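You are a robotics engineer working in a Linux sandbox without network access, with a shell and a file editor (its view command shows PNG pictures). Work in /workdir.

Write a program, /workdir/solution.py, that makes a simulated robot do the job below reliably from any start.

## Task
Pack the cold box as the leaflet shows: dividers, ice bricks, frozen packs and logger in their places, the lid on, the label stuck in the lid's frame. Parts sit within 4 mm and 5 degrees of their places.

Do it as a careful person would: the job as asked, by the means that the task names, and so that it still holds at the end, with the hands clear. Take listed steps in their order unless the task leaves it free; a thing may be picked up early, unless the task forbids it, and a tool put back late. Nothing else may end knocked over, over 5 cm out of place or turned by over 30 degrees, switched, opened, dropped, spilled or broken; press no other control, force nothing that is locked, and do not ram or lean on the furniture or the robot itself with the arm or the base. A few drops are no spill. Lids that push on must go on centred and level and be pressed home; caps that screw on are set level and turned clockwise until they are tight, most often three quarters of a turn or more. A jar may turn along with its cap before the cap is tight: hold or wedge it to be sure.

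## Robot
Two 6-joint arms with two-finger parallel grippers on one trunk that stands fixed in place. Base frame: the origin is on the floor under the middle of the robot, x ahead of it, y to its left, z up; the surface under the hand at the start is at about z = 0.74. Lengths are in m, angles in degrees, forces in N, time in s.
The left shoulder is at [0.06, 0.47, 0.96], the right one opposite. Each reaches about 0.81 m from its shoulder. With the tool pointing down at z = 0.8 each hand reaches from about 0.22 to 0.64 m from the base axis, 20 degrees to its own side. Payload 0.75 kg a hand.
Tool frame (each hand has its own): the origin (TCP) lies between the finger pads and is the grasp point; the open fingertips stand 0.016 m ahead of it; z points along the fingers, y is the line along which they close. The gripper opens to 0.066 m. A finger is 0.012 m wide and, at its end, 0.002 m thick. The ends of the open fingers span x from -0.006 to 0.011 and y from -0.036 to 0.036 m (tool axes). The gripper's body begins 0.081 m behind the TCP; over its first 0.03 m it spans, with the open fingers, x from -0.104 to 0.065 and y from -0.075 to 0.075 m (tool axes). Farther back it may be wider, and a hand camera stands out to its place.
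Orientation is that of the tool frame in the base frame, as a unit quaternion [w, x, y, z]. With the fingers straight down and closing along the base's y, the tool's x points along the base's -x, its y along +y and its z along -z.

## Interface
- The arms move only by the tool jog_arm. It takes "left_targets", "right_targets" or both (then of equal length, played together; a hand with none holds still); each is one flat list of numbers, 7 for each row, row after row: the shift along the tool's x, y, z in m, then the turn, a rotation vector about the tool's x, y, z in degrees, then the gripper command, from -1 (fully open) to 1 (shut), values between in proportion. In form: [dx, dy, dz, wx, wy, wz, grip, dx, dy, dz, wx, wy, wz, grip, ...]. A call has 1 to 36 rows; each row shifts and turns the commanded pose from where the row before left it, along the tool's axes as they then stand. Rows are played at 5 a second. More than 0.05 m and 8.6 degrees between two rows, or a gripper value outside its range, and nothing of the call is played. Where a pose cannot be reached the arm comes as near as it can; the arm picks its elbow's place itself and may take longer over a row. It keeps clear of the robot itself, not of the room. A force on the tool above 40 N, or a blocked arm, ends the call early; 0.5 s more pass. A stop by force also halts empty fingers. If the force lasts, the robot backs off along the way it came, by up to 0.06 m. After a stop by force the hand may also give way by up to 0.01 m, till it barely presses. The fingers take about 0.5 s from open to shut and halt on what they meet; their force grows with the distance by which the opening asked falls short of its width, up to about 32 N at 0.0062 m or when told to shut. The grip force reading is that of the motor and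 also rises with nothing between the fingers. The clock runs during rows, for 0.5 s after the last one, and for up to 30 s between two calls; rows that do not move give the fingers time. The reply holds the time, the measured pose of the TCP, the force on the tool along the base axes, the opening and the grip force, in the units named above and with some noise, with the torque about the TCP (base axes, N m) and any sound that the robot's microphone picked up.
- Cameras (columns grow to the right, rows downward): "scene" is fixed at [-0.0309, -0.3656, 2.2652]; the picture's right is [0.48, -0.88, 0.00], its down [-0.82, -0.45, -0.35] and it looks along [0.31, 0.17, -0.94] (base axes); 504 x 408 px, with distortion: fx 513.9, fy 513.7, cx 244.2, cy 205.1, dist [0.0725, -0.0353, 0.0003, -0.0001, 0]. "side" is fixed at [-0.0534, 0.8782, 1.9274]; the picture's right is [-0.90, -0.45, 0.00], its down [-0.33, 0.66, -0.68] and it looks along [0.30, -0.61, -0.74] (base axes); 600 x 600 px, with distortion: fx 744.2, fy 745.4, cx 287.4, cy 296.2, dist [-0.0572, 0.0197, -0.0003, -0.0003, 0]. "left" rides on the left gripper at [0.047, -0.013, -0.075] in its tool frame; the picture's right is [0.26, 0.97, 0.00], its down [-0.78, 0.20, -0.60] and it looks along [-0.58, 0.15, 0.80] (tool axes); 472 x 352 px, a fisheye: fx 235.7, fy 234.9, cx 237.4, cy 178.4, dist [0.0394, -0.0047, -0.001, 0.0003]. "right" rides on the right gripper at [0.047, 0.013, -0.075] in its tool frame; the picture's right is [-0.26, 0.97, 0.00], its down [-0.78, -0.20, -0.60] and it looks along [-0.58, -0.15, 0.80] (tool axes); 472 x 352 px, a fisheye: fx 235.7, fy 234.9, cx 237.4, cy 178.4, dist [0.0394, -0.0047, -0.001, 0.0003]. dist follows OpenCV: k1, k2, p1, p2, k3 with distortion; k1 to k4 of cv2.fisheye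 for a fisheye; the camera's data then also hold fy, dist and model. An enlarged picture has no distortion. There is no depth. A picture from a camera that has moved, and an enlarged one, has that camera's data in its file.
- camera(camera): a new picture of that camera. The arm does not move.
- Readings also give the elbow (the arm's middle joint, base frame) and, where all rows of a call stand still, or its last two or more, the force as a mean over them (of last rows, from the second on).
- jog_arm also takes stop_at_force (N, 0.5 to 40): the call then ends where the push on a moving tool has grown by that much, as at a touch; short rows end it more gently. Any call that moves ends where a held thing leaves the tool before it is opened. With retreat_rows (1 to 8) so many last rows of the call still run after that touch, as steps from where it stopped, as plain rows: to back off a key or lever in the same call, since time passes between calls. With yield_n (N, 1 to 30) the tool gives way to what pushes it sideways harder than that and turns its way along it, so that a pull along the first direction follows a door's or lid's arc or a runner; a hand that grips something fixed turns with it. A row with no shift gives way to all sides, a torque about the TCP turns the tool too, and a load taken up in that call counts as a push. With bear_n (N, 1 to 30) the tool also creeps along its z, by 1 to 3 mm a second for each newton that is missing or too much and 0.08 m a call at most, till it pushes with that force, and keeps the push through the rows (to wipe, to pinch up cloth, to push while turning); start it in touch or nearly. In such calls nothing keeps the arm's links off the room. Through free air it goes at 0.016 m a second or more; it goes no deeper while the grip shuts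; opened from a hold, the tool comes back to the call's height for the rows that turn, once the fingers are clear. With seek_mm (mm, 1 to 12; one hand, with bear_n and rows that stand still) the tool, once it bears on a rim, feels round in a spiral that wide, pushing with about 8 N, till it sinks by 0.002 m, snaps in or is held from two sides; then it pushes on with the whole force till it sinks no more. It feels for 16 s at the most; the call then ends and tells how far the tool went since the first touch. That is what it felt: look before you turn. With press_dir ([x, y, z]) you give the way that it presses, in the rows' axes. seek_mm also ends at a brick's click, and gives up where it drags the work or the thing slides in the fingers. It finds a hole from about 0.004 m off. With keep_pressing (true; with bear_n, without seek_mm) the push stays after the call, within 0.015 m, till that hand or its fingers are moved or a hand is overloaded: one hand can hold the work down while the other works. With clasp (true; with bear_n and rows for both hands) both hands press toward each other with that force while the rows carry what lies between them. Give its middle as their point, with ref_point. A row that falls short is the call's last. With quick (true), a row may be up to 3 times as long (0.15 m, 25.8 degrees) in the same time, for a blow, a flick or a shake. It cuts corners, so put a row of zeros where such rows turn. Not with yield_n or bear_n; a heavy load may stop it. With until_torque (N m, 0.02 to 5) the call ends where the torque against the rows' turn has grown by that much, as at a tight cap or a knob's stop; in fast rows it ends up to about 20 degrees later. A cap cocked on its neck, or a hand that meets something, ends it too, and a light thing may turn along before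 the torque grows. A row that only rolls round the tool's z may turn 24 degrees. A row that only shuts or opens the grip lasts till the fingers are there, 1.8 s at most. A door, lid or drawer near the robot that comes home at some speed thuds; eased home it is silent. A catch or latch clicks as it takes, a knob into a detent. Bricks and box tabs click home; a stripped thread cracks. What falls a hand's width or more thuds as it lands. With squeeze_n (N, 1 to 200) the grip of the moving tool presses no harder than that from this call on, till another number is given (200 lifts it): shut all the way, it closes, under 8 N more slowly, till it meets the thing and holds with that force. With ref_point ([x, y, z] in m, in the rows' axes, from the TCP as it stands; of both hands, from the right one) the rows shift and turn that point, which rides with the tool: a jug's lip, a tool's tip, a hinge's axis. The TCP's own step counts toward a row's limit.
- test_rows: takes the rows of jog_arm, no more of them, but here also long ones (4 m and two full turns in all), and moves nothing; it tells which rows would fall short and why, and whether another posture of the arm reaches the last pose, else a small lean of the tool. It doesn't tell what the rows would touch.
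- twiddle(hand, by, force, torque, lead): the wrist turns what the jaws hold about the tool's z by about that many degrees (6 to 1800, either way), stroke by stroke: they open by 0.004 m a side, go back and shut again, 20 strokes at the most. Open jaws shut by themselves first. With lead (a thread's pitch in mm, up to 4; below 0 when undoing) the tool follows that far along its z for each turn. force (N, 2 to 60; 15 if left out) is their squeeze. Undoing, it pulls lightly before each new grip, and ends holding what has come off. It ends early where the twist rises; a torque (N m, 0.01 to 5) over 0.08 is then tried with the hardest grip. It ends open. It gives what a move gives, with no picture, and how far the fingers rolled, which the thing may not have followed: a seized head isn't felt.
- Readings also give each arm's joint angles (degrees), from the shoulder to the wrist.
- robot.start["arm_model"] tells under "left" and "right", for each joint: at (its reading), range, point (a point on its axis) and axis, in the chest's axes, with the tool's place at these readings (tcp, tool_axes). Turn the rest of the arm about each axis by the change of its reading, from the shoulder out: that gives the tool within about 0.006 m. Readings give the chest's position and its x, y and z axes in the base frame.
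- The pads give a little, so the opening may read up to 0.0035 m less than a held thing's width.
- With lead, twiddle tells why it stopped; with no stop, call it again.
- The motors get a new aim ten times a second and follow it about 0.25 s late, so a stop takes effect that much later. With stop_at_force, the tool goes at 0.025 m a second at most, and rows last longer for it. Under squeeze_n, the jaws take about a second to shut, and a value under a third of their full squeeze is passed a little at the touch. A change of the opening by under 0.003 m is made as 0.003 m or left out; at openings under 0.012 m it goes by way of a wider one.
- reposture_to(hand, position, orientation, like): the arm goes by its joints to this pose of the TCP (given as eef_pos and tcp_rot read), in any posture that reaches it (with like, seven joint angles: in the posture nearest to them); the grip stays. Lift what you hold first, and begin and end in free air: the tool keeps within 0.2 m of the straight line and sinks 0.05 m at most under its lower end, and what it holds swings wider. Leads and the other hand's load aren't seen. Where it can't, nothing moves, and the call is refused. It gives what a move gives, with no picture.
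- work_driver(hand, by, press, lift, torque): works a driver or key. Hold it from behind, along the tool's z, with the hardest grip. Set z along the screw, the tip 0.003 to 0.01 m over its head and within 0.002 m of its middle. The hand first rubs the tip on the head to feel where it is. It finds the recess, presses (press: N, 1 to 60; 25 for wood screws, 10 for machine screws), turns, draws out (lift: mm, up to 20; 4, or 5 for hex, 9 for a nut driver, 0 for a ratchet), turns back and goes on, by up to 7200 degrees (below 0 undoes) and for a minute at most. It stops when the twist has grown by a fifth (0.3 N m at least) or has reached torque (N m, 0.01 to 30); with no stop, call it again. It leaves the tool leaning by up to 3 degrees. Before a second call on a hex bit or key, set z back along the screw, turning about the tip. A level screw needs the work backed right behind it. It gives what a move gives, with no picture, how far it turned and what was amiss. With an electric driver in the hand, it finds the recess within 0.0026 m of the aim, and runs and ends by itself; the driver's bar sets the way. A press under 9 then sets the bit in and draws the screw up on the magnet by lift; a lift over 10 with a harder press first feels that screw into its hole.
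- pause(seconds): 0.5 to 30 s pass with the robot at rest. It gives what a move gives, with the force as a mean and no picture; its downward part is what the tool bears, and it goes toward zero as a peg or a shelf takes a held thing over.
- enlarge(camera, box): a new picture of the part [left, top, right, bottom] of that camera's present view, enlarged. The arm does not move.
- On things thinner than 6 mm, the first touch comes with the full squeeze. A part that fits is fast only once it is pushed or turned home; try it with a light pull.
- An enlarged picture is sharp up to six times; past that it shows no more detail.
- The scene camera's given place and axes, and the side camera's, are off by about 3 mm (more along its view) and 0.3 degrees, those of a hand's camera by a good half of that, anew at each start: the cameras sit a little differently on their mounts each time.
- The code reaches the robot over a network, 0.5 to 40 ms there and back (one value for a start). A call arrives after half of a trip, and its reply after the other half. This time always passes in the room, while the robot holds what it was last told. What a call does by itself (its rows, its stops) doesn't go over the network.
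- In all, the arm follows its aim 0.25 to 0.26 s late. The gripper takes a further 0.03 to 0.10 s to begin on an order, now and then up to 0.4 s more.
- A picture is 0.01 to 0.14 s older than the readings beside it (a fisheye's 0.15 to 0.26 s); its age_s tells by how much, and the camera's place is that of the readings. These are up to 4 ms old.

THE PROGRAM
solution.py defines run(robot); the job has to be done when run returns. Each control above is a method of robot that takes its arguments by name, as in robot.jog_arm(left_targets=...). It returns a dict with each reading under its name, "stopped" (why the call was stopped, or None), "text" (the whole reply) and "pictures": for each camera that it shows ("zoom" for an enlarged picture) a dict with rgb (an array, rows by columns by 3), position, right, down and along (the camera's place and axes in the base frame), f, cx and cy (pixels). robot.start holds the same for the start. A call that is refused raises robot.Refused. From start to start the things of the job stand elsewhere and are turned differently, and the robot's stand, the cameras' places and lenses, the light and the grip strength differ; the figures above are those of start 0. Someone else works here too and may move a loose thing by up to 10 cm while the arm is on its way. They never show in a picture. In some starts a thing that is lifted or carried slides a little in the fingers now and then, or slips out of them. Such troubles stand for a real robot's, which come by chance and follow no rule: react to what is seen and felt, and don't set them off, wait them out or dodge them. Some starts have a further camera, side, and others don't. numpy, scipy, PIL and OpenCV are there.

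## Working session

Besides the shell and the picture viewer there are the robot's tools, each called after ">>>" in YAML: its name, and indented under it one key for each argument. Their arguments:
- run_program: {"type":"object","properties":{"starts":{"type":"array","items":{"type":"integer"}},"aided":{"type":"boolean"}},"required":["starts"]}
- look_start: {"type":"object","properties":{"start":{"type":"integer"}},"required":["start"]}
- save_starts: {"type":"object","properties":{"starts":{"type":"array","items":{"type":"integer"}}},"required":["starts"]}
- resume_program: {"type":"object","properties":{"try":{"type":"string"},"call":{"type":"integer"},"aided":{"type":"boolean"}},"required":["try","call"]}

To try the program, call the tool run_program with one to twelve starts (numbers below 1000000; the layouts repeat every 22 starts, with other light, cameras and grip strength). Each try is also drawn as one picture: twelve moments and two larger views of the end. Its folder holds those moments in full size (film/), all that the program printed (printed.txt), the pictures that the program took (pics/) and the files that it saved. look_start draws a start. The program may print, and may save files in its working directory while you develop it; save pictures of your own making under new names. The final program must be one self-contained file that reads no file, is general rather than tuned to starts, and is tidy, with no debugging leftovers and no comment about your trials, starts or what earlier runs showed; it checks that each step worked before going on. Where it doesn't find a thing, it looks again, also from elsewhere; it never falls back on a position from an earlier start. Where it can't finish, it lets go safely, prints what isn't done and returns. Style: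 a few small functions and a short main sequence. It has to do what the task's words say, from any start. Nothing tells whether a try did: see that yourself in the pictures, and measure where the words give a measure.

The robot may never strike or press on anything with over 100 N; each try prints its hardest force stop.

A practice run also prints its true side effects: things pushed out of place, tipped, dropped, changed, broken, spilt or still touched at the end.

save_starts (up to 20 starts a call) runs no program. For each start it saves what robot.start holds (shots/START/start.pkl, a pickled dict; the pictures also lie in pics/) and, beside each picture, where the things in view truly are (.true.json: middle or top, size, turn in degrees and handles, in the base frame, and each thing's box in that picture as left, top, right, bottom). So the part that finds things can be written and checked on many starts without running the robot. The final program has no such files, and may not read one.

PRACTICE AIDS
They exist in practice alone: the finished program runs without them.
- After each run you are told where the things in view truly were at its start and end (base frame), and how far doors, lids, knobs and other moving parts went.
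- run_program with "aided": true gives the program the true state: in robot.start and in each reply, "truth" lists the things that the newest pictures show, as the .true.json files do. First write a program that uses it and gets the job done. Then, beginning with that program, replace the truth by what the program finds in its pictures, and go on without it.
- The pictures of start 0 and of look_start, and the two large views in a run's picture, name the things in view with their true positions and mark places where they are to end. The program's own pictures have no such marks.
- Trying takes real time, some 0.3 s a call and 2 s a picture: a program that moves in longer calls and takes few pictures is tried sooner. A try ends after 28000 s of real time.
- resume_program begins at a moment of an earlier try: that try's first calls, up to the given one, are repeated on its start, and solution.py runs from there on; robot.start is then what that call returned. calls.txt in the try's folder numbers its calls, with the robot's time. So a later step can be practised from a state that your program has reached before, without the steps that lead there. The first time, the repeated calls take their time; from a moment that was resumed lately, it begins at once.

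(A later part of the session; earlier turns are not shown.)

```bash
cd /workdir && cat src/e_scene.py src/g_label.py; cat mk.sh; cat exp1.py; cat exps/all2.py; cat exps/fall.py
```

```text
# ---------------------------------------------------------------- the bench

# For each kind: its model, their number, their spacing, the height of their tops and the side of the table.
Kind = namedtuple("Kind", "make count spacing top side")
KINDS = {
    "box": Kind(make_box, 1, 0, RIM, 0),
    "lid": Kind(make_lid, 1, 0, TABLE + 0.030, 0),
    "divider": Kind(make_divider, 6, 0.040, TABLE + 0.114, -1),
    "brick": Kind(make_brick, 3, 0.058, TABLE + 0.126, 1),
    "pack": Kind(make_pack, 4, 0.064, TABLE + 0.132, 1),
    "logger": Kind(make_logger, 1, 0, TABLE + 0.085, -1),
    "label": Kind(make_label, 1, 0, TABLE + 0.075, -1),
}


def slack(*values):
    """How far a thing may be from where it is thought to be, from mm along its axes and degrees round them."""
    return np.repeat([MM, DEG], 3) * values


class Bench:
    """The two arms and what they know of the things."""

    def __init__(self, robot):
        self.robot = robot
        self.left, self.right = self.arms = Arm(robot, "left"), Arm(robot, "right")
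        self.waiting = {name: [kind.make() for _ in range(kind.count)] for name, kind in KINDS.items()}
        self.ranks = {thing: rank for row in self.waiting.values() for rank, thing in enumerate(row)}
        self.box, self.lid, self.logger, self.label = (self.waiting[name][0] for name in ("box", "lid", "logger", "label"))
        self.known, self.packed, self.tried = [], {self.box: np.eye(4)}, []

    def other(self, arm):
        return self.left if arm is self.right else self.right

    def forget(self, things):
        self.known = [thing for thing in self.known if thing not in things]

    def room(self, points, without):
        """How near the points come to each of the things round them."""
        near = [t for t in self.known if t is not without and norm(t.pose[:2, 3] - points[0, :2]) < 0.35]
        return {thing: thing.distance(points) for thing in near}

    def look(self, arms, loose=None, spread=np.zeros(6)):
        """Finds the hands, the box and one loose thing in the hands' pictures; gives the share of that
        thing's edges found in each picture."""
        holder = next((arm for arm in arms if loose and arm.held is loose), None)
        was, stood = holder.hold if holder else loose and loose.pose, self.box.pose
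        unsure = np.r_[slack(0.6, 0.6, 0, 0, 0, 0.15), spread]
        doubt = block_diag(*[arm.prior() for arm in arms], np.diag(unsure ** 2 + 1e-12))
        mean, shares = np.zeros(len(doubt)), []

        def place(step):
            *hands, drift, shift = (mean + step).reshape(-1, 6)
            for thing, inside in self.packed.items():
                thing.pose = stood @ pose(*drift) @ inside
            if holder:
                holder.hold = was @ pose(*shift)
            elif loose:
                loose.pose = was @ pose(*shift)
            for arm, local in zip(arms, hands):
                arm.local = local
                arm.place()
            view.pose = viewer.place()

        for viewer in arms:
            view, fingers = viewer.picture(), [finger for arm in arms for finger in arm.fingers]
            step, doubt, scores = fit(view, self.known, place, np.linalg.cholesky(doubt), fingers)
            mean = mean + step
            shares.append(scores[self.known.index(loose or self.box)][0])
            log("  see", viewer.side[0], np.round(shares[-1], 2), loose and np.round(mean[-6:] / U, 1), "box", np.round(six(self.box.pose) / U, 1)[[0, 1, 5]], " ".join(f"{t.name[:2]}{s:.2f}/{h:.0f}" for t, (s, h) in zip(self.known, scores) if h > 8)); note(view, viewer, self.known)  # DEV
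        for i, arm in enumerate(arms):
            arm.learn(doubt[6 * i:6 * i + 6, 6 * i:6 * i + 6])
        if loose: tru(loose, self.box)  # DEV
        return shares

    def close_up(self, middle, half, camera="scene"):
        """A fixed camera's enlarged picture of what lies round that point."""
        wide = View(self.robot.start["pictures"][camera])
        at = np.clip(wide.project(middle), 0, wide.size)
        reach = half / norm(middle - wide.pose[:3, 3]) * wide.data["f"] * wide.size / wide.size[1]
        box = np.r_[np.maximum(at - reach, 0), np.minimum(at + reach, wide.size)]
        return View(seen(self.robot.enlarge(camera=camera, box=[int(v) for v in box]))["pictures"]["zoom"])

    def from_above(self, middle, half):
        """The nearer hand's picture of what lies round that point."""
        arm = self.left if middle[1] > 0 else self.right
        x, y = (middle - arm.shoulder)[:2]
        over, arm.asked = tool(*middle[:2], 0.97 + 0.3 * half, 0, np.arctan2(y, x)), OPEN
        arm.move(raised(arm.pose, 1.0), over @ pose(x=0.4 * (over[2, 3] - middle[2])))
        return arm.picture()

    def survey(self, row, show):
        """Seeks a row of like things in the pictures that show(point, reach) takes; tells whether they were found."""
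        kind, ranks = KINDS[row[0].name], np.array([self.ranks[thing] for thing in row])
        offsets = kind.spacing * (ranks - (ranks[0] + ranks[-1]) / 2)

        def arrange(T):
            for thing, offset in zip(row, offsets):
                thing.pose = T @ pose(y=offset)

        middle = np.array([0.52, 0.38 * kind.side, kind.top])
        turns = np.arange(-60, 61, 3) if kind.side else np.arange(-30, 31, 1.5)
        rough = search(show(middle, 0.33), row, arrange, middle, turns * DEG, self.known)
        size = np.hypot(*abs(row[0].edges[:, :2]).max(0) + (0, offsets[-1]))
        view = show(rough[:3, 3] - (0, 0, 0.03), max(size + 0.015, 0.09))
        spread = [3 * MM, 3 * MM, np.clip(4 * MM / size, 2 * DEG, 8 * DEG)]
        scores = fit(view, row, lambda u: arrange(rough @ pose(u[0], u[1], rz=u[2])), spread, self.known, 300, 1.0)[2]
        log("survey", row[0].name, np.round(six(row[0].pose) / U, 1), np.array(scores)[:, 0], np.array(scores)[:, 1]); note(view, None, row, row[0].name)  # DEV
        least = 0.35 if row[0].clear else 0.55
        found = all(share > least and hits > max(40, least / 2 * len(thing.outline(view, row)))
                    for thing, (share, hits) in zip(row, scores))
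        self.known += row if found else []
        return found

    def find(self, name):
        """Makes sure that the place of a waiting thing of that kind is known."""
        row = self.waiting[name]
        if any(thing in self.known for thing in row):
            return
        for arm in self.arms:
            arm.park()
        fixed = [partial(self.close_up, camera=camera) for camera in ("scene", "side") if camera in self.robot.start["pictures"]]
        for show in *fixed, self.from_above:
            if self.survey(row, show) or len(row) > 1 and self.survey(row[:1], show):
                return
            log("EVENT not seen", name)  # DEV
        raise Mishap("no " + name + " is to be seen")


# ---------------------------------------------------------------- the label

FAR_END, LID_TOP = 0.057, 0.020

# The fingertips' way down to the lid. The label's far edge trails on the lid, and its glue takes only at the end.
DESCENT = [(-0.023, 0.067, 13), (-0.0373, 0.044, 18), (-0.0395, 0.037, 19), (-0.0412, 0.030, 20), (-0.0418, 0.020, 22)]


def pinch(x, z, slope, swing):
    """The tool's pose in the label's frame, with one finger above the label and one below it."""
    return pose(x, 0, z, ry=slope * DEG) @ tips(0, 0, 0, 90 * DEG, swing, -90 * DEG)


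def peel(bench, arm, swing):
    """Takes the label off its dispenser by the end that stands out."""
    label, arm.asked = bench.label, 0.02
    above = raised(label.pose @ pinch(-0.04, 0, 0, swing), 1.04)
    arm.bend_wrist(-1)
    arm.move(above)
    for x, z in (-0.08, 0.04), (-0.068, 0.008):
        arm.move(label.pose @ pinch(x, z, 30, swing), speed=0.1)
        if bench.look([arm], label, slack(2, 2, 1, 0.7, 0.3, 1.5))[0] < 0.6:
            raise Mishap("the label is not where it was")
    grip = pinch(-0.042, 0.002, 28, swing)
    arm.move(label.pose @ pinch(-0.062, 0.004, 28, swing), label.pose @ grip, speed=0.03)
    arm.grip(0)
    arm.take(label, inv(grip))
    bench.forget([label])
    way = [label.pose @ pinch(-0.04, z, slope, swing) for z, slope in ((0.012, 26), (0.03, 20), (0.06, 10))]
    arm.move(*way, speed=0.03, free=False)
    arm.move(above)


def sight_label(bench):
    """The label's pose in the lid's frame, as told by the blue band at its far end; None if that is not seen."""
    lid = bench.lid
    view = bench.close_up(lid.pose[:3, 3], 0.11)
    camera = inv(lid.pose) @ view.pose

    def place(u):
        view.pose = lid.pose @ pose(u[0], u[1], rz=u[2]) @ camera

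    s0 = fit(view, [lid], place, [3 * MM, 3 * MM, 0.5 * DEG], fine=1.0)
    ticks = np.arange(-0.09, 0.09, 0.5 * MM)
    plane = np.stack([*np.meshgrid(ticks, ticks), np.full((len(ticks),) * 2, MM)], -1)
    blue = np.nan_to_num(sample(view.log, view.project(apply(lid.pose, plane))) @ (0, -1, 1))
    mask = cv2.morphologyEx(np.uint8(blue > np.median(blue) + 0.22), cv2.MORPH_OPEN, None)
    note(view, None, [lid], "sight")  # DEV
    for outline in cv2.findContours(mask, cv2.RETR_EXTERNAL, cv2.CHAIN_APPROX_SIMPLE)[0]:
        middle, size, turn = cv2.minAreaRect(np.float32(ticks[outline]))
        if np.allclose(sorted(size), (0.019, 0.076), atol=0.008):
            log("  sight", np.round(six(pose(*middle, rz=((turn + 45) % 90 - 45) * DEG) @ pose(x=min(size) / 2 - FAR_END)) / U, 1)[[0, 1, 5]], np.round(np.array(size) / MM, 1), round(s0[2][0][0], 2), [(t["centre"], t["yaw"], t["tilt"], t["foot_top_z"][0]) for n in ("lid", "label") for t in truth(LAST, n)])  # DEV
            return pose(*middle, rz=((turn + 45) % 90 - 45) * DEG) @ pose(x=min(size) / 2 - FAR_END)
    return None


def is_near(miss, limit):
    return max(norm(miss[:2, 3]), FAR_END * abs(heading(miss))) < limit


def lay(bench, arm, swing):
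    """Steers the held label's far end into the lid's frame and lays it down."""
    lid, aim = bench.lid, np.eye(4)
    arm.move(lid.pose @ pinch(-0.04, 0.115, 0, swing), lid.pose @ pinch(*DESCENT[0], swing))
    bench.look([bench.other(arm), arm])
    for limit in np.linspace(2.6 * MM, 3.4 * MM, 6):
        for stage, near in zip(DESCENT[1:], (1, 1, 6 * MM, limit)):
            arm.move(lid.pose @ aim @ pinch(*stage, swing), speed=0.02)
            miss = sight_label(bench)
            if miss is None:
                raise Mishap("the label is not in the fingers")
            reached = pose(*six(inv(lid.pose) @ arm.pose @ inv(pinch(*stage, swing))) * [1, 1, 0, 0, 0, 1])
            aim, lifted = inv(miss) @ reached, lid.pose @ reached @ pinch(*DESCENT[0], swing)
            if not is_near(miss, near):
                break
        else:
            return
        log("RETRY label")  # DEV
        dab(bench, 0.075, 0.06, LID_TOP)
        arm.move(lifted, pose(0.02, 0, 0.04) @ lifted, lid.pose @ aim @ pinch(*DESCENT[0], swing), speed=0.03)
        watch(bench, bench.other(arm))
    raise Mishap("the label does not come to lie in the frame")


def stick_label(bench):
    """The right hand brings the label and the left rubs it down, from its far end on."""
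    step("label")  # DEV
    holder, lid = bench.right, bench.lid
    for arm in bench.arms:
        watch(bench, arm)
    if sight_label(bench) is None:
        bench.find("label")
        watch(bench, bench.left)
        swing = np.clip(10 * DEG - heading(bench.label.pose), -15 * DEG, 25 * DEG)
        peel(bench, holder, swing)
        lay(bench, holder, swing)
        for x in 0.047, 0.028:
            dab(bench, x, 0, LID_TOP)
        holder.grip(0.004)
        holder.held = None
        holder.move(lid.pose @ pinch(-0.078, 0.02, 22, swing), speed=0.015, free=False)
        holder.move(lid.pose @ pose(y=-0.1) @ pinch(-0.13, 0.1, 10, swing))
    for x in 0.009, -0.009, -0.028, -0.047:
        dab(bench, x, 0, LID_TOP)
    watch(bench, bench.left)
    miss = sight_label(bench)
    if miss is None or not is_near(miss, 4 * MM):
        raise Mishap("the label does not lie in the lid's frame")
#!/bin/sh
# mk.sh EXP [state.pkl]
cd /workdir && cat src/*.py devtail.py exp1.py exps/$1.py > solution.py
if [ -n "$2" ]; then python - "$2" >> solution.py <<'P'
import sys,base64,pickle,numpy as np
import zlib
print("STATE =",repr(base64.b64encode(open(sys.argv[1],'rb').read())))
P
else echo "STATE = None" >> solution.py; fi
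python -m py_compile solution.py
def zoom(robot, middle, half, cam="scene", tag=""):
    wide = View(robot.start["pictures"][cam])
    at = wide.project(np.array(middle)); w = half / norm(middle - wide.pose[:3, 3]) * wide.data["f"] * wide.size / wide.size[1]
    box = np.r_[np.maximum(at - w, 0), np.minimum(at + w, wide.size)]
    d = robot.enlarge(camera=cam, box=[int(v) for v in box]); keep(d["pictures"]["zoom"], tag=tag, cam=cam, truth=d.get("truth"))
    return View(d["pictures"]["zoom"])
def hpic(a, tag, box=None):
    d = a.robot.enlarge(camera=a.side, box=box) if box else a.robot.camera(camera=a.side)
    p = d["pictures"]["zoom" if box else a.side]; keep(p, tag=tag, cam=a.side, felt=a.felt, op=a.opening, q=a.reply[a.side + "_joint angles"], truth=d.get("truth")); return View(p)
def run(robot):
    try: main(robot)
    finally: pickle.dump(LOG, open("log.pkl", "wb")); pickle.dump(JL, open("jl.pkl", "wb"))
JL = []
def setup(robot, state=None):
    if state:
        state = pickle.loads(__import__("zlib").decompress(__import__("base64").b64decode(state)))
        robot.start = state["start"]
    g = Bench(robot); g.things = list(g.ranks)
    if state:
        for t, p in zip(g.things, state["poses"]): t.pose = p
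        g.waiting = {n: [g.things[i] for i in l] for n, l in state["waiting"].items()}; g.known = [g.things[i] for i in state["known"]]
        for i, T, w in state.get("packed", []): g.packed[g.things[i]] = T; g.things[i].weight = w
        for a, d in zip(g.arms, state["arms"]):
            a.__dict__.update(d); a.read(a.reply); a.held = None if d["held"] is None else g.things[d["held"]]
        return g
    for a in g.arms: a.park()
    for row in g.waiting.values(): g.survey(row, g.close_up)
    g.find("box")
    for a in g.arms: calibrate(g, a)
    return g
def save(g, name):
    st = dict(g.robot.start); st["pictures"] = {k: dict(p, rgb=np.zeros_like(p["rgb"])) for k, p in st["pictures"].items()}; T = list(g.ranks)
    arms = [dict({k: v for k, v in a.__dict__.items() if k not in ("robot", "fingers")}, held=T.index(a.held) if a.held else None) for a in g.arms]
    d = dict(start=st, poses=[t.pose for t in T], arms=arms, known=[T.index(t) for t in g.known], packed=[(T.index(t), P, t.weight) for t, P in g.packed.items()], waiting={n: [T.index(t) for t in l] for n, l in g.waiting.items()})
    open(name + ".pkl", "wb").write(__import__("zlib").compress(pickle.dumps(d))); log("SAVE", name, max(g.left.reply["t"], g.right.reply["t"]))
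def shots(g, at, half, tag):
    for cam in ("scene", "side"):
        if cam in g.robot.start["pictures"]: zoom(g.robot, np.array(at), half, cam, tag); log("  pic", len(LOG) - 1)
    for t in LOG[-1]["truth"] or []:
        if "lid" in t["name"] or "label" in t["name"]: log("  T", {k: v for k, v in t.items() if k != "box"})
def tell(g, tag):
    zoom(g.robot, g.right.pose[:3, 3] - (0, 0, 0.02), 0.1, "side" if "side" in g.robot.start["pictures"] else "scene", tag); t = [t for t in LOG[-1]["truth"] if "logger" in t["name"]]
    log("   ", tag, len(LOG) - 1, g.right.opening, g.right.reply["right_grasp_force"], t and (t[0]["centre"], t[0]["yaw"], t[0]["tilt"], t[0]["foot_top_z"]))
def topple(g, way, lean=32):
    g.find("logger"); a, t, grip, _ = choose_grip(g, "logger", pose(y=POCKET))
    pick(g, a, t, grip)
    a.move(nudged(a.pose, np.r_[0.03 * np.cos(way * DEG), 0.03 * np.sin(way * DEG), -0.06, -lean * DEG * np.sin(way * DEG), lean * DEG * np.cos(way * DEG), 0]))
    a.grip(OPEN); a.let_go(); a.park(); g.forget([t])
def main(robot):
    job(setup(robot, STATE) if STATE else Bench(robot))
def main(robot):
    g = setup(robot, STATE); g.left.park(); home = g.logger.pose[:2, 3]
    for way, sq in TRIALS:
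        globals()["SQUEEZE"] = sq
        step("topple", way, sq)
        if abs(g.logger.pose[2, 2]) > 0.98: topple(g, way); sight_logger(g)
        if abs(g.logger.pose[2, 2]) < 0.98: stand_up(g, home); g.right.park(); sight_logger(g)
TRIALS = [(-90, 4), (180, 4), (0, 4)]
```

```bash
cd /workdir && cat src/a_geom.py src/b_vision.py src/c_things.py; cat fin.py; cat doc.txt; cat sm.sh
```

```text
from collections import namedtuple
from functools import partial
from itertools import product

import cv2
import numpy as np
from scipy.linalg import block_diag
from scipy.optimize import least_squares
from scipy.spatial import ConvexHull
from scipy.spatial.transform import Rotation

MM, DEG = 0.001, np.pi / 180


# ---------------------------------------------------------------- poses

def pose(x=0.0, y=0.0, z=0.0, rx=0.0, ry=0.0, rz=0.0):
    """The 4 x 4 pose of a shift and a rotation vector."""
    out = np.eye(4)
    out[:3, :3] = cv2.Rodrigues(np.array([rx, ry, rz], float))[0]
    out[:3, 3] = x, y, z
    return out


def six(T):
    """The shift and the rotation vector of a pose."""
    return np.r_[T[:3, 3], Rotation.from_matrix(T[:3, :3]).as_rotvec()]


def apply(T, points):
    return np.asarray(points, float) @ T[:3, :3].T + T[:3, 3]


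def nudged(T, step):
    """T shifted along, and turned in its place about, the base's axes."""
    out = pose(0, 0, 0, *step[3:]) @ T
    out[:3, 3] = T[:3, 3] + step[:3]
    return out


def gap(T, goal):
    """The step that nudges T to the goal."""
    return np.r_[goal[:3, 3] - T[:3, 3], six(goal @ inv(T))[3:]]


def raised(T, height):
    return pose(z=max(height - T[2, 3], 0)) @ T


def heading(T):
    return np.arctan2(-T[0, 1], T[1, 1])


inv, norm = np.linalg.inv, np.linalg.norm


# ---------------------------------------------------------------- pictures and edge fitting

class View:
    """A picture with its lens and the pose of its camera."""

    def __init__(self, picture):
        self.data = picture
        self.pose = np.eye(4)
        self.pose[:3] = np.column_stack([picture[k] for k in ("right", "down", "along", "position")])
        self.pose = pose(*six(self.pose))
        self.size = np.array(picture["rgb"].shape[1::-1])
        self.log = np.log(cv2.GaussianBlur(picture["rgb"].astype(np.float32), (0, 0), 0.6) + 10)
        if picture.get("model") == "fisheye":
            rows, columns = np.indices(self.log.shape[:2])
            self.log[np.hypot(columns - picture["cx"], rows - picture["cy"]) > 1.09 * picture["f"]] = np.nan

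    def pixels(self, points):
        """Where points that are given in the camera's frame show in the picture."""
        c, (x, y, z) = self.data, np.moveaxis(points, -1, 0)
        if c.get("model") == "fisheye":
            radius = np.hypot(x, y) + 1e-12
            angle = np.arctan2(radius, z)
            scale = angle * np.polyval([*c["dist"][::-1], 1], np.minimum(angle, 1.5) ** 2) / radius
        else:
            scale = 1 / np.maximum(z, 1e-6)
            if c.get("model") == "radial":
                scale = scale * np.polyval([c["dist"][1], c["dist"][0], 1], (x * x + y * y) * scale ** 2)
        return np.stack([c["f"] * x * scale + c["cx"], c.get("fy", c["f"]) * y * scale + c["cy"]], -1)

    def project(self, points):
        return self.pixels(apply(inv(self.pose), points))


def sample(image, pixels):
    """The image at a grid of pixel positions; not a number outside it."""
    grid = np.clip(pixels, -9, 9999).astype(np.float32)
    return cv2.remap(image, grid[..., 0], grid[..., 1], cv2.INTER_LINEAR, borderValue=(np.nan,) * 3)


def edge_hits(view, pixels, normals, contrast, reach):
    """The four clearest edges across each model point: their offsets in pixels and strengths from 0 to 1."""
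    offsets = np.arange(-reach - 2, reach + 3)
    line = pixels[:, None] + offsets[:, None] * normals[:, None]
    along = normals[:, None, ::-1] * [1.5, -1.5]
    profile = np.mean([sample(view.log, line + k * along) for k in (-1, 0, 1)], 0)
    slope = profile[:, 2:] - profile[:, :-2]
    signed = np.einsum("nmc,nc->nm", slope, contrast[:, :3])
    rise = np.nan_to_num(np.maximum(signed, 0) + contrast[:, 3:] * norm(slope, axis=2))
    before, at, after = rise[:, :-2], rise[:, 1:-1], rise[:, 2:]
    strength = np.where((at > before) & (at >= after), at ** 2 / (at ** 2 + 0.06 ** 2), 0)
    offset = offsets[2:-2] + np.clip((after - before) / np.maximum(4 * at - 2 * before - 2 * after, 1e-6), -0.5, 0.5)
    best = np.argsort(-strength, 1)[:, :4]
    return np.take_along_axis(offset, best, 1), np.take_along_axis(strength, best, 1)


def settle(slopes, offset, strength, weight, here, tries, fine):
    """The change of the unknowns (in units of their spread) that best lays the model points on edges."""
    count = len(here)
    starts = np.random.default_rng(0).normal(size=(tries, count)) * 1.3 - here
    starts[0] = 0

    def pull(steps, width):
        miss = offset - (steps @ slopes.T)[..., None]
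        return miss, strength * np.exp(-0.5 * (miss / width) ** 2)

    def merit(steps, width):
        return pull(steps, width)[1].max(2) @ weight - 0.5 * ((here + steps) ** 2).sum(1)

    width = max(fine, 0.4 * np.median(norm(slopes, axis=1))) if tries > 1 else 1.5 * fine
    steps = starts[np.argsort(-merit(starts, width))[:40]]
    for width in np.geomspace(width, fine, 14):
        miss, near = pull(steps, width)
        trust = weight / (near.sum(2) + 0.3) / fine ** 2
        normal = (slopes.T * (trust * near.sum(2))[:, None]) @ slopes + np.eye(count)
        push = (trust * (near * miss).sum(2)) @ slopes - here - steps
        steps = steps + np.linalg.solve(normal, push[..., None])[..., 0]
    best = np.argmax(merit(steps, fine))
    return steps[best], inv(normal[best])


def fit(view, things, place, spread, blockers=(), tries=1500, fine=0.8):
    """Lays the edges of things on a picture.

    place(unknowns) sets the poses of the camera and the things; spread is how far each unknown may be
    off. Gives the unknowns, their covariance and, for each thing, the share of its edge points in view
    that were found and their number.
    """
    spread = np.diag(spread) if np.ndim(spread) == 1 else spread
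    here = np.zeros(len(spread))

    def shown(unknowns, aside=0):
        place(spread @ unknowns)
        points = [e[:, :3] + bool(aside) * 0.2 * MM * e[:, aside:aside + 3] for e in edges]
        return view.project(np.concatenate([apply(t.pose, p) for t, p in zip(things, points)]))

    for starts in (tries, 1, 1):
        place(spread @ here)
        edges = [t.outline(view, [*things, *blockers]) for t in things]
        owner = np.repeat(np.arange(len(things)), [len(e) for e in edges])
        if len(owner) < 8:
            return spread @ here, spread @ spread.T, [(0.0, 0)] * len(things)
        pixels = shown(here)
        tangent, inward = shown(here, 3) - pixels, shown(here, 6) - pixels
        normals = tangent[:, ::-1] * [1, -1] / (norm(tangent, axis=1)[:, None] + 1e-12)
        normals *= np.where((normals * inward).sum(1) < 0, -1, 1)[:, None]
        moves = np.array([shown(here + 0.01 * unit) - pixels for unit in np.eye(len(here))])
        slopes = (moves * normals).sum(2).T / 0.01
        reach = int(np.clip(3 * np.percentile(norm(slopes, axis=1), 80), 5, 60)) if starts > 1 else int(5 * fine)
        offset, strength = edge_hits(view, pixels, normals, np.concatenate(edges)[:, 9:13], reach)
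        weight = 0.5 * np.minimum(1, 4 * norm(tangent, axis=1)) * np.array([t.weight for t in things])[owner]
        step, covariance = settle(slopes, offset, strength, weight, here, starts, fine)
        here = here + step
    place(spread @ here)
    found = ((abs(offset - (slopes @ step)[:, None]) < 1.8 * fine) & (strength > 0.3)).any(1)
    view.marks = getattr(view, "marks", []) + [(shown(here), found)]  # DEV
    hits = np.bincount(owner, found, len(things))
    return spread @ here, spread @ covariance @ spread.T, [(h / max(len(e), 1), h) for h, e in zip(hits, edges)]


def search(view, things, arrange, middle, turns, others, span=0.25, cell=3 * MM):
    """The pose near the middle at which the things, set by arrange(pose), best match what the others leave of the picture."""
    reach, margin = round(span / cell), round(0.24 / cell)
    ticks = np.arange(-2 * (reach + margin), 2 * (reach + margin) + 1) * cell / 2
    plane = np.stack([*np.meshgrid(ticks, ticks), np.zeros((len(ticks),) * 2)], -1) + middle
    flat = cv2.GaussianBlur(sample(view.log, view.project(plane)), (0, 0), 1.0)
    slope = np.nan_to_num([cv2.Sobel(flat, -1, 1 - k, k) / 2 for k in (0, 1)])
    eye, maps, best = view.pose[:3, 3], {}, (-1, None)

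    def cells(points):
        return (eye + (points - eye) * ((middle[2] - eye[2]) / (points[:, 2:] - eye[2])) - middle)[:, :2] / cell

    def strength(sector, *contrast):
        across = slope[0] * np.float32(np.cos(sector * np.pi / 12)) + slope[1] * np.float32(np.sin(sector * np.pi / 12))
        square = (across ** 2).sum(2)
        rise = np.maximum(across @ np.float32(contrast[:3]), 0) + np.float32(contrast[3]) * np.sqrt(square)
        rise *= (square / ((slope ** 2).sum((0, 3)) + 1e-9)) ** 3
        return cv2.GaussianBlur(cv2.dilate(rise ** 2 / (rise ** 2 + 0.1 ** 2), None), (0, 0), 1.0)[::2, ::2].copy()

    for other in others:
        covered = cv2.convexHull(np.int32(2 * (cells(apply(other.pose, other.edges[:, :3])) + reach + margin)))
        slope *= cv2.fillConvexPoly(np.ones_like(flat), covered, 0)
    for turn in turns:
        arrange(pose(*middle, rz=turn))
        score, count = np.zeros((2 * reach + 1,) * 2, np.float32), 0
        for thing in things:
            edges = thing.outline(view, things)
            at, ahead, inside = (cells(apply(thing.pose, edges[:, :3] + k * MM)) for k in (0, edges[:, 3:6], edges[:, 6:9]))
            normals = (ahead - at)[:, ::-1] * [1, -1]
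            normals *= np.where((normals * (inside - at)).sum(1) < 0, -1, 1)[:, None]
            for (i, j), normal, edge in zip(np.clip(at.round().astype(int) + margin, 0, 2 * margin), normals, edges):
                key = (round(np.arctan2(normal[1], normal[0]) * 12 / np.pi) % 24, *edge[9:13])
                if key not in maps:
                    maps[key] = strength(*key)
                score += maps[key][j:j + 2 * reach + 1, i:i + 2 * reach + 1]
            count += len(edges)
        _, top, _, (i, j) = cv2.minMaxLoc(score / max(count, 1))
        if top > best[0]:
            best = top, pose(*(middle + np.array([i - reach, j - reach, 0]) * cell), rz=turn)
    return best[1]


# ---------------------------------------------------------------- the things and their edges

TABLE, RIM, FLOOR = 0.740, 0.905, 0.763
GROOVES = np.array([109, 71, 33, 3, -35, -73]) * MM
POCKET, HANDLE = -0.1187, 0.085

# How the inner side of an edge differs from the outer: in log red, green and blue, and in any way.
BRIGHT, DARK, ANY = (0.33, 0.33, 0.33, 0), (-0.33, -0.33, -0.33, 0), (0, 0, 0, 0.5)
WARM, BLUE, MEAT = (1, 0, -1, 0), (-0.7, 0, 0.7, 0), (0.6, -0.8, -0.2, 0)


def line(a, b, inward, contrast, faces=(0,) * 6, radius=0.0, pitch=4 * MM):
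    """Points along an edge: place, tangent, inward direction, contrast, normals of the faces beside it, radius."""
    a, b = np.array(a, float), np.array(b, float)
    count = max(1, round(norm(b - a) / pitch))
    rest = np.r_[(b - a) / norm(b - a), inward, contrast, faces, radius]
    return [np.r_[a + (b - a) * (i + 0.5) / count, rest] for i in range(count)]


def rectangle(half_x, half_y, z, contrast, x=0.0, y=0.0):
    out = []
    for s in (-1, 1):
        out += line((x + s * half_x, y - half_y, z), (x + s * half_x, y + half_y, z), (-s, 0, 0), contrast)
        out += line((x - half_x, y + s * half_y, z), (x + half_x, y + s * half_y, z), (0, -s, 0), contrast)
    return out


def trace(points, contrast):
    """The edges of an outline, given in mm, that runs anticlockwise in the (x, z) plane."""
    points = np.array(points) * MM
    return [e for a, b in zip(points, points[1:]) for e in line(a, b, np.cross(b - a, (0, 1, 0)) / norm(b - a), contrast)]


def prism(profile, half, contrast, radius=0.0, y=0.0):
    """The edges and the corners of an anticlockwise (x, z) profile drawn out along y, grown by the radius."""
    edges, across = [], np.array([0, 1.0, 0])
    ring = np.array([(x, y, z) for x, z in profile])
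    normals = np.cross(across, np.roll(ring, -1, 0) - ring)
    normals /= norm(normals, axis=1)[:, None]
    for a, b, normal, before in zip(ring, np.roll(ring, -1, 0), normals, np.roll(normals, 1, 0)):
        edges += line(a - half * across, a + half * across, -normal - before, contrast, (*normal, *before), radius)
        for side in (across, -across):
            edges += line(a + half * side, b + half * side, -normal - side, contrast, (*normal, *side), radius)
    grown = radius * np.r_[np.eye(3), -np.eye(3)]
    return edges, [a + s * half * across + g for a in ring for s in (-1, 1) for g in grown]


def block(half_x, half_y, top, bottom, contrast, radius, y=0.0):
    x, high, low = half_x - radius, top - radius, bottom + radius
    return prism([(-x, low), (x, low), (x, high), (-x, high)], half_y - radius, contrast, radius, y)


def corners(a, b):
    return list(product(*zip(a, b)))


class Thing:
    """Something with a pose, edges to find it by and convex solids that hide what lies behind it.

    Its frame lies in the middle of its top, with z up.
    """

    def __init__(self, name, edges, solids, clear=False):
        self.name, self.pose, self.clear, self.weight = name, np.eye(4), clear, 0.6 if clear else 1.0
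        self.edges = np.array(edges).reshape(-1, 20)
        self.solids = [np.unique(ConvexHull(s).equations.round(6), axis=0) + [0, 0, 0, 0.2 * MM] for s in solids]

    def distance(self, points):
        """Roughly how near the points come to the thing."""
        local = apply(inv(self.pose), points)
        return min([(local @ planes[:, :3].T + planes[:, 3]).max(1).min() for planes in self.solids], default=1)

    def hides(self, eye, points):
        start = apply(inv(self.pose), eye)
        rays = apply(inv(self.pose), points) - start
        out = np.zeros(len(points), bool)
        for planes in self.solids:
            speed = rays @ planes[:, :3].T + 1e-12
            cuts = -(planes[:, :3] @ start + planes[:, 3]) / speed
            enters, leaves = np.where(speed < 0, cuts, 0).max(1), np.where(speed > 0, cuts, 1).min(1)
            out |= enters < leaves
        return out

    def outline(self, view, blockers):
        """The edge points that the view shows; an edge between two faces counts where it is a silhouette."""
        eye = view.pose[:3, 3]
        rays = apply(inv(self.pose), eye) - self.edges[:, :3]
        lift = self.edges[:, 19]
        keep = ((rays * self.edges[:, 13:16]).sum(1) - lift) * ((rays * self.edges[:, 16:19]).sum(1) - lift) <= 0
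        if self.clear and norm(rays[0]) < 0.6:
            keep &= self.edges[:, 12] == 0
        edges, rays = self.edges[keep], rays[keep]
        tangent, radius = edges[:, 3:6], edges[:, 19:]
        rays -= tangent * (rays * tangent).sum(1)[:, None]
        far = norm(rays, axis=1)[:, None] + 1e-9
        aside = np.cross(rays, tangent) / far
        aside *= -np.sign((aside * edges[:, 6:9]).sum(1))[:, None]
        edges[:, :3] += radius * (aside * np.sqrt(np.maximum(1 - (radius / far) ** 2, 0)) + rays * radius / far ** 2)
        points = apply(self.pose, edges[:, :3])
        if not len(points):
            return edges
        seen = np.isfinite(sample(view.log, view.project(points)[:, None])[:, 0, 0])
        for thing in blockers:
            if thing is not self or not self.clear:
                seen[seen] = ~thing.hides(eye, points[seen])
        return edges[seen]


def make_box():
    floor, shelf = FLOOR - RIM, -0.063
    edges = rectangle(0.100, 0.159, 0, ANY) + rectangle(0.0805, 0.1395, 0, DARK) + rectangle(0.078, 0.137, -0.004, DARK)
    edges += rectangle(0.0243, 0.0103, shelf, DARK, y=POCKET)
    solids = [corners((-0.1, -0.159, TABLE - RIM), (0.1, 0.159, floor)), corners((-0.1, -0.137, floor), (0.1, -0.101, shelf))]
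    wall = [(0, floor), (0, -0.004), (0.0025, 0), (0.022, 0), (0.022, floor)]
    for s in (-1, 1):
        solids.append([(s * (0.078 + out), y, z) for out, z in wall for y in (-0.159, 0.159)])
        solids.append([(x, s * (0.137 + out), z) for out, z in wall for x in (-0.1, 0.1)])
        for y in GROOVES:
            edges += line((s * 0.0835, y - 0.004, 0), (s * 0.0835, y + 0.004, 0), (-s, 0, 0), DARK)
            for t in (-1, 1):
                edges += line((s * 0.0805, y + t * 0.0047, 0), (s * 0.0835, y + t * 0.0047, 0), (0, -t, 0), DARK)
                edges += line((s * 0.078, y + t * 0.0023, -0.01), (s * 0.078, y + t * 0.0023, floor + 0.01), (0, -t, 0), DARK, pitch=0.01)
    return Thing("box", edges, solids)


def make_divider():
    x, cut, low = 0.0825, 0.005, -0.110
    profile = [(cut - x, low), (x - cut, low), (x, low + cut), (x, -cut), (x - cut, 0), (cut - x, 0), (-x, -cut), (-x, low + cut)]
    edges, solid = prism(profile, 0.002, WARM)
    return Thing("divider", edges + rectangle(x - cut, 0.002, 0, BRIGHT), [solid])


def make_brick():
    edges, solid = block(0.075, 0.011, 0, -0.122, BLUE, 0.006)
    return Thing("brick", edges, [solid])


def make_pack():
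    """A clear bag, known by its seams, the sausage in it and the sticker that some bags bear."""
    seams = [(75, 12, -126), (75, 12, 2), (56, 6, -1), (36, 14, -9), (-60, 13, -7), (-75, 3, -3), (-75, 4, -126)]
    sausage = [(-56, 0, -36), (-62, -1, -47), (-53, -2, -58), (-59, -2, -75), (-55, 0, -89), (-62, -2, -100),
               (-49, -1, -110), (-17, 1, -114), (19, 0, -109), (36, 1, -97), (36, 2, -51), (28, 1, -40),
               (36, 0, -26), (28, 4, -16), (-14, 5, -8), (-49, 5, -14), (-63, 3, -25), (-56, 0, -36)]
    sticker = [(-28, -8, -103), (-1, -14, -62), (0, -12, -42), (36, -10, -40), (36, 0, -5), (-10, -3, -3),
               (-72, 2, -6), (-73, 1, -110)]
    edges = trace(seams, ANY) + trace(sausage, MEAT) + trace(sticker, BRIGHT)
    solid = [*np.array(seams) * MM, *corners((-0.058, -0.014, -0.015), (0.036, 0.014, -0.115))]
    return Thing("pack", edges, [solid], clear=True)


def make_logger():
    edges, solid = block(0.023, 0.009, 0, -0.085, WARM, 0.003)
    return Thing("logger", edges, [solid])


def make_lid():
    edges, plate = block(0.100, 0.159, 0, -0.020, ANY, 0.003)
    edges += rectangle(0.061, 0.042, 0, DARK) + rectangle(0.0595, 0.0405, 0, BRIGHT)
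    handles = [block(0.05, 0.011, 0.020, -0.004, ANY, 0.003, y) for y in (-HANDLE, HANDLE)]
    return Thing("lid", edges + handles[0][0] + handles[1][0], [plate, handles[0][1], handles[1][1]])


def make_label():
    x, y, band = 0.057, 0.038, 0.0378
    edges = line((-x, -y, 0), (-x, y, 0), (1, 0, 0), BRIGHT) + rectangle((x - band) / 2, y, 0, BLUE, x=(x + band) / 2)
    for s in (-1, 1):
        edges += line((-x, s * y, 0), (band, s * y, 0), (0, -s, 0), BRIGHT)
    dispenser = corners((-0.022, -0.057, -0.075), (0.086, 0.057, -0.004))
    return Thing("label", edges, [dispenser, corners((-x, -y, -0.02), (0, y, -0.006))])


def make_finger(side):
    """A finger in the tool's frame as it stands when shut."""
    front, back, outer, low_back, low_outer = np.array([(8.5, 0, 16), (-1.2, 0, 16), (8.5, 2.1, 16), (-9.8, 2.3, -8), (13.1, 11.9, -6.5)]) * [MM, side * MM, MM]
    edges = line(front, back, (0, 0, -1), DARK, pitch=1.5 * MM) + line(back, low_back, (1, 0, 0), DARK, pitch=2 * MM)
    edges += line(outer, low_outer, (0, -side, 0), DARK, pitch=2 * MM)
    root = corners((-0.025, side * 0.005, -0.036), (0.026, side * 0.029, -0.07))
    return Thing("finger", edges, [[front, back, outer, *root]])
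"""Builds the final solution from src/."""
import glob, re, sys
text = "".join(open(f).read() for f in sorted(glob.glob("src/*.py")))
text = "".join(l for l in text.splitlines(True) if not l.rstrip().endswith("# DEV"))
for a, b in [(' or log("RETRY")', ""), ("s0 = fit", "fit"),
             ("seen(self.robot.camera(camera=self.side))", "self.robot.camera(camera=self.side)"),
             ("seen(self.robot.enlarge(camera=camera, box=[int(v) for v in box]))", "self.robot.enlarge(camera=camera, box=[int(v) for v in box])"),
             ("def job(bench):\n", "def run(robot):\n    bench = Bench(robot)\n")]:
    assert text.count(a) == 1, a
    text = text.replace(a, b)
text = open("doc.txt").read() + text
open(sys.argv[1] if len(sys.argv) > 1 else "solution.py", "w").write(text)
"""Packs the cold box: dividers, ice bricks, frozen packs and logger, then the lid and its label.

The things are found by fitting their edges to the pictures. While one hand carries a part, the other hand's
camera watches it, and both cameras take their bearings from the box, since the arms' readings are not exact.
"""
#!/bin/bash
# sm.sh run starts : one line per start with the unusual events
r=$1; shift
for s in "$@"; do f=$(printf "runs/%03d_start%s/log.txt" $r $s); echo -n "$s: "
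awk '/^##/{st=$2" "substr($3,1,6)} /RETRY|STOP|EVENT|PRESS [^l]|PRESS lo/{printf "[%s: %s] ", st, substr($0,1,90)} END{print "last " st}' $f; done
```

```bash
cd /workdir && for r in 039 040 041 042; do ls -d runs/${r}_*; grep -h -E "blob|tru|T logger|plan|EVENT|##" runs/${r}_*/log.txt | cut -c1-170 | head -40; done; cat devtail.py
```

```text
runs/039_start53
runs/040_start60
## topple -90 1
  plan -0.049 right 0 [15.     0.    -0.078  0.003  0.026  0.004]
  TRUE [0.588, -0.211, 0.782] -96.0 0 [0.74, 0.825] est-true [ 1.9 -1.  -0.8] rot [ 0.1  0.  -5.6]
  blob [ 573.6 -241.7  758.2 -100.7   13.8  -16.8] 0.38
  blob [ 573.7 -242.   757.4  -99.5   13.2  -17. ] 0.46
  blob [ 575.7 -241.5  749.7  -92.3   14.6  -13.8] 0.5
  TRUE [0.577, -0.239, 0.749] 73.0 90 [0.74, 0.758] est-true [1.9 1.3 0.7] rot [ 86.1 -13.6 -14.3]
EVENT stand up
runs/041_start60
## topple -90 1
  plan -0.049 right 0 [15.     0.    -0.078  0.003  0.026  0.004]
  TRUE [0.588, -0.211, 0.782] -96.0 0 [0.74, 0.825] est-true [ 2.  -1.  -0.9] rot [ 0.   0.  -5.8]
  blob [ 581.  -224.8  753.2  -96.1    5.4   -4.8] 0.49
  blob [ 580.9 -225.   753.2  -96.1    4.6   -5.5] 0.44
  blob [ 581.2 -224.3  750.7   -4.5  134.8 -133.8] 0.81
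  TRUE [0.583, -0.222, 0.749] -95.0 90 [0.74, 0.758] est-true [1.3 1.5 1.7] rot [ 90.1   3.1 -11.1]
EVENT stand up
  plan 270 180 10.0 35.0 0.003 0.013
  TRUE [0.583, -0.222, 0.749] -95.0 90 [0.74, 0.758] est-true [0.9 2.7 0.7] rot [89.5  2.4 -9.7]
  blob [ 581.9 -230.5  754.8  -98.8    2.1   -1.8] 0.59
  blob [ 582.1 -230.5  753.6  -97.1    1.5   -1.8] 0.52
  blob [ 583.  -230.3  750.3  -94.1    1.2   -1.1] 0.58
  TRUE [0.585, -0.227, 0.749] -90.0 90 [0.74, 0.758] est-true [1.1 0.5 1.3] rot [85.9 -1.1 -1.2]
## topple 180 1
EVENT stand up
  plan 270 180 10.0 29.999999999999996 0.003 0.01
  TRUE [0.585, -0.227, 0.749] -90.0 90 [0.74, 0.758] est-true [1.6 2.7 1.5] rot [87.8  0.5 -0.6]
  blob [ 574.  -226.9  755.3  -32.   127.3 -131. ] 0.57
  blob [ 573.8 -227.2  755.4  -90.     5.6   21.8] 0.58
  blob [ 574.3 -227.2  754.7  -89.8    3.6   20.1] 0.71
  TRUE [0.577, -0.224, 0.749] 11.0 90 [0.74, 0.758] est-true [0.4 0.6 5.7] rot [88.5 20.  -3.5]
## topple 90 2
EVENT stand up
  plan 270 180 10.0 29.999999999999996 0.006 0.025
  TRUE [0.577, -0.224, 0.749] 11.0 90 [0.74, 0.758] est-true [1.4 2.  2. ] rot [87.5 19.1 -2.1]
  blob [ 580.  -145.   766.2  -69.9  -54.4  -33.8] 1.25
  blob [ 582.2 -143.5  758.6  -95.1  -21.1    1.7] 0.97
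  blob [ 579.1 -145.9  771.3   76.   -15.7   32.5] 2.02
  TRUE [0.576, -0.144, 0.779] 75.0 90 [0.77, 0.788] est-true [ 6.2  1.9 -7.7] rot [ 76.  -15.7  32.5]
runs/042_start60
## topple -90 4
  plan -0.049 right 0 [15.     0.    -0.078  0.003  0.026  0.004]
  TRUE [0.588, -0.211, 0.782] -96.0 0 [0.74, 0.825] est-true [ 1.9 -1.  -0.9] rot [ 0.1  0.  -5.7]
  blob [ 580.9 -227.4  755.2  -98.9    5.3   -4.5] 0.51
  blob [ 581.5 -227.5  753.1  -96.2    4.4   -4. ] 0.49
  blob [ 582.4 -227.   748.5  -90.3    4.3   -2.1] 0.59
  TRUE [0.584, -0.224, 0.749] -94.0 90 [0.74, 0.758] est-true [ 1.5  0.9 -0.5] rot [89.6 -2.  -4.2]
EVENT stand up
  plan 90 -1.0 10.0 0.0
  TRUE [0.584, -0.224, 0.749] -94.0 90 [0.74, 0.758] est-true [ 0.9  2.8 -1.2] rot [88.2 -2.5 -3.3]
  blob [ 570.9 -230.5  783.5 -178.6   12.2   -3.8] 1.24
  blob [ 570.7 -230.9  783.3 -178.9   12.4   -3.3] 1.32
  blob [ 570.1 -230.7  784.1  -14.  -180.9   -0.8] 1.15
  TRUE [0.571, -0.228, 0.782] -100.0 0 [0.74, 0.825] est-true [2.2 1.1 2.1] rot [-178.9   13.8   -2.3]
## topple 180 4
  plan -0.074 right 0 [20.     0.    -0.075  0.002  0.     0.014]
  TRUE [0.571, -0.228, 0.782] -100.0 0 [0.74, 0.825] est-true [ 1.4 -2.2 -0.2] rot [ -0.9   0.  -12.1]
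  blob [ 518.1 -227.5  775.6 -185.8  109.8   45.2] 0.66
  blob [ 518.3 -227.5  775.3  117.   -69.2  -28.9] 0.59
  blob [ 524.7 -224.   749.4  -82.9   48.8  -45.5] 0.75
  TRUE [0.527, -0.221, 0.749] 120.0 90 [0.74, 0.758] est-true [0.9 0.8 0.4] rot [ 78.8 -45.  -48.3]
EVENT stand up
  plan 90 -1.0 25.0 0.019
  TRUE [0.527, -0.221, 0.749] 120.0 90 [0.74, 0.758] est-true [ 1.7  1.5 -0.1] rot [ 80.9 -45.6 -48.3]
  blob [ 568.5 -232.4  783.1  -12.6 -181.    -2.1] 0.87
  blob [ 568.6 -232.6  783.   -12.8 -180.5   -1.9] 0.81
  blob [ 568.3 -231.7  781.6  -14.5 -179.8   -1.4] 1.1
  TRUE [0.57, -0.23, 0.782] -100.0 0 [0.74, 0.825] est-true [ 1.3  1.7 -0.4] rot [-178.6   14.4   -0.5]
## topple 0 4
  plan -0.071 right 0 [ 5.    -0.002 -0.078  0.008  0.     0.02 ]
  TRUE [0.57, -0.23, 0.782] -100.0 0 [0.74, 0.825] est-true [ 1.5 -1.6 -0. ] rot [ -1.4   0.1 -11.8]
EVENT right hand out of reach, approached as far as the arm can: row 5 (row 5: joint 5 at its end (1 is at the shoulder); short by 0.023 m and 0.0 degrees)
EVENT right hand out of reach, approached as far as the arm can: row 2 (row 2: joint 5 at its end (1 is at the shoulder); short by 0.023 m and 1.0 degrees)
EVENT right hand out of reach, approached as far as the arm can: row 4 (row 4: joint 5 at its end (1 is at the shoulder); short by 0.009 m and 0.0 degrees)


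import pickle, time
np.set_printoptions(precision=3, suppress=True, linewidth=250)
U = np.array([MM] * 3 + [DEG] * 3)
LOG = []
_f = open("log.txt", "w")
def log(*a):
    print(*a, file=_f, flush=True)
def keep(p, **k):
    d = dict(p, **k); d["png"] = cv2.imencode(".png", d.pop("rgb"))[1]; LOG.append(d)
def truth(d, n):
    return [t for t in d.get("truth") or [] if n in t["name"]]
LAST = {}
def seen(reply):
    LAST["truth"] = reply.get("truth"); return reply
def note(view, arm=None, things=(), tag=None):
    k = dict(cam=arm.side, felt=arm.felt, op=arm.opening, hand=arm.pose, t=arm.reply["t"]) if arm else dict(cam="scene")
    keep(view.data, tag=tag or LAST.get("tag", ""), marks=getattr(view, "marks", [])[-1:], pose=view.pose, truth=LAST.get("truth"), things=[(t.name, t.pose) for t in things], **k)
    log("  pic", len(LOG) - 1)
def step(*a):
    LAST["tag"] = " ".join(map(str, a)); log("##", *a)
def tru(thing, box):
    at = apply(pose(0.411, -0.014, RIM) @ inv(box.pose) @ thing.pose, (0, 0, -dict(divider=0.055, brick=0.061, pack=0.064, logger=0.0425, lid=0.005).get(thing.name, 0)))
    ts = truth(LAST, thing.name)
    if ts:
        t = min(ts, key=lambda t: norm(at - t["centre"]))
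        log("  TRUE", t["centre"], t["yaw"], t["tilt"], t["foot_top_z"], "est-true", np.round((at - t["centre"]) / MM, 1), "rot", np.round(six(inv(box.pose) @ thing.pose)[3:] / DEG, 1))
```

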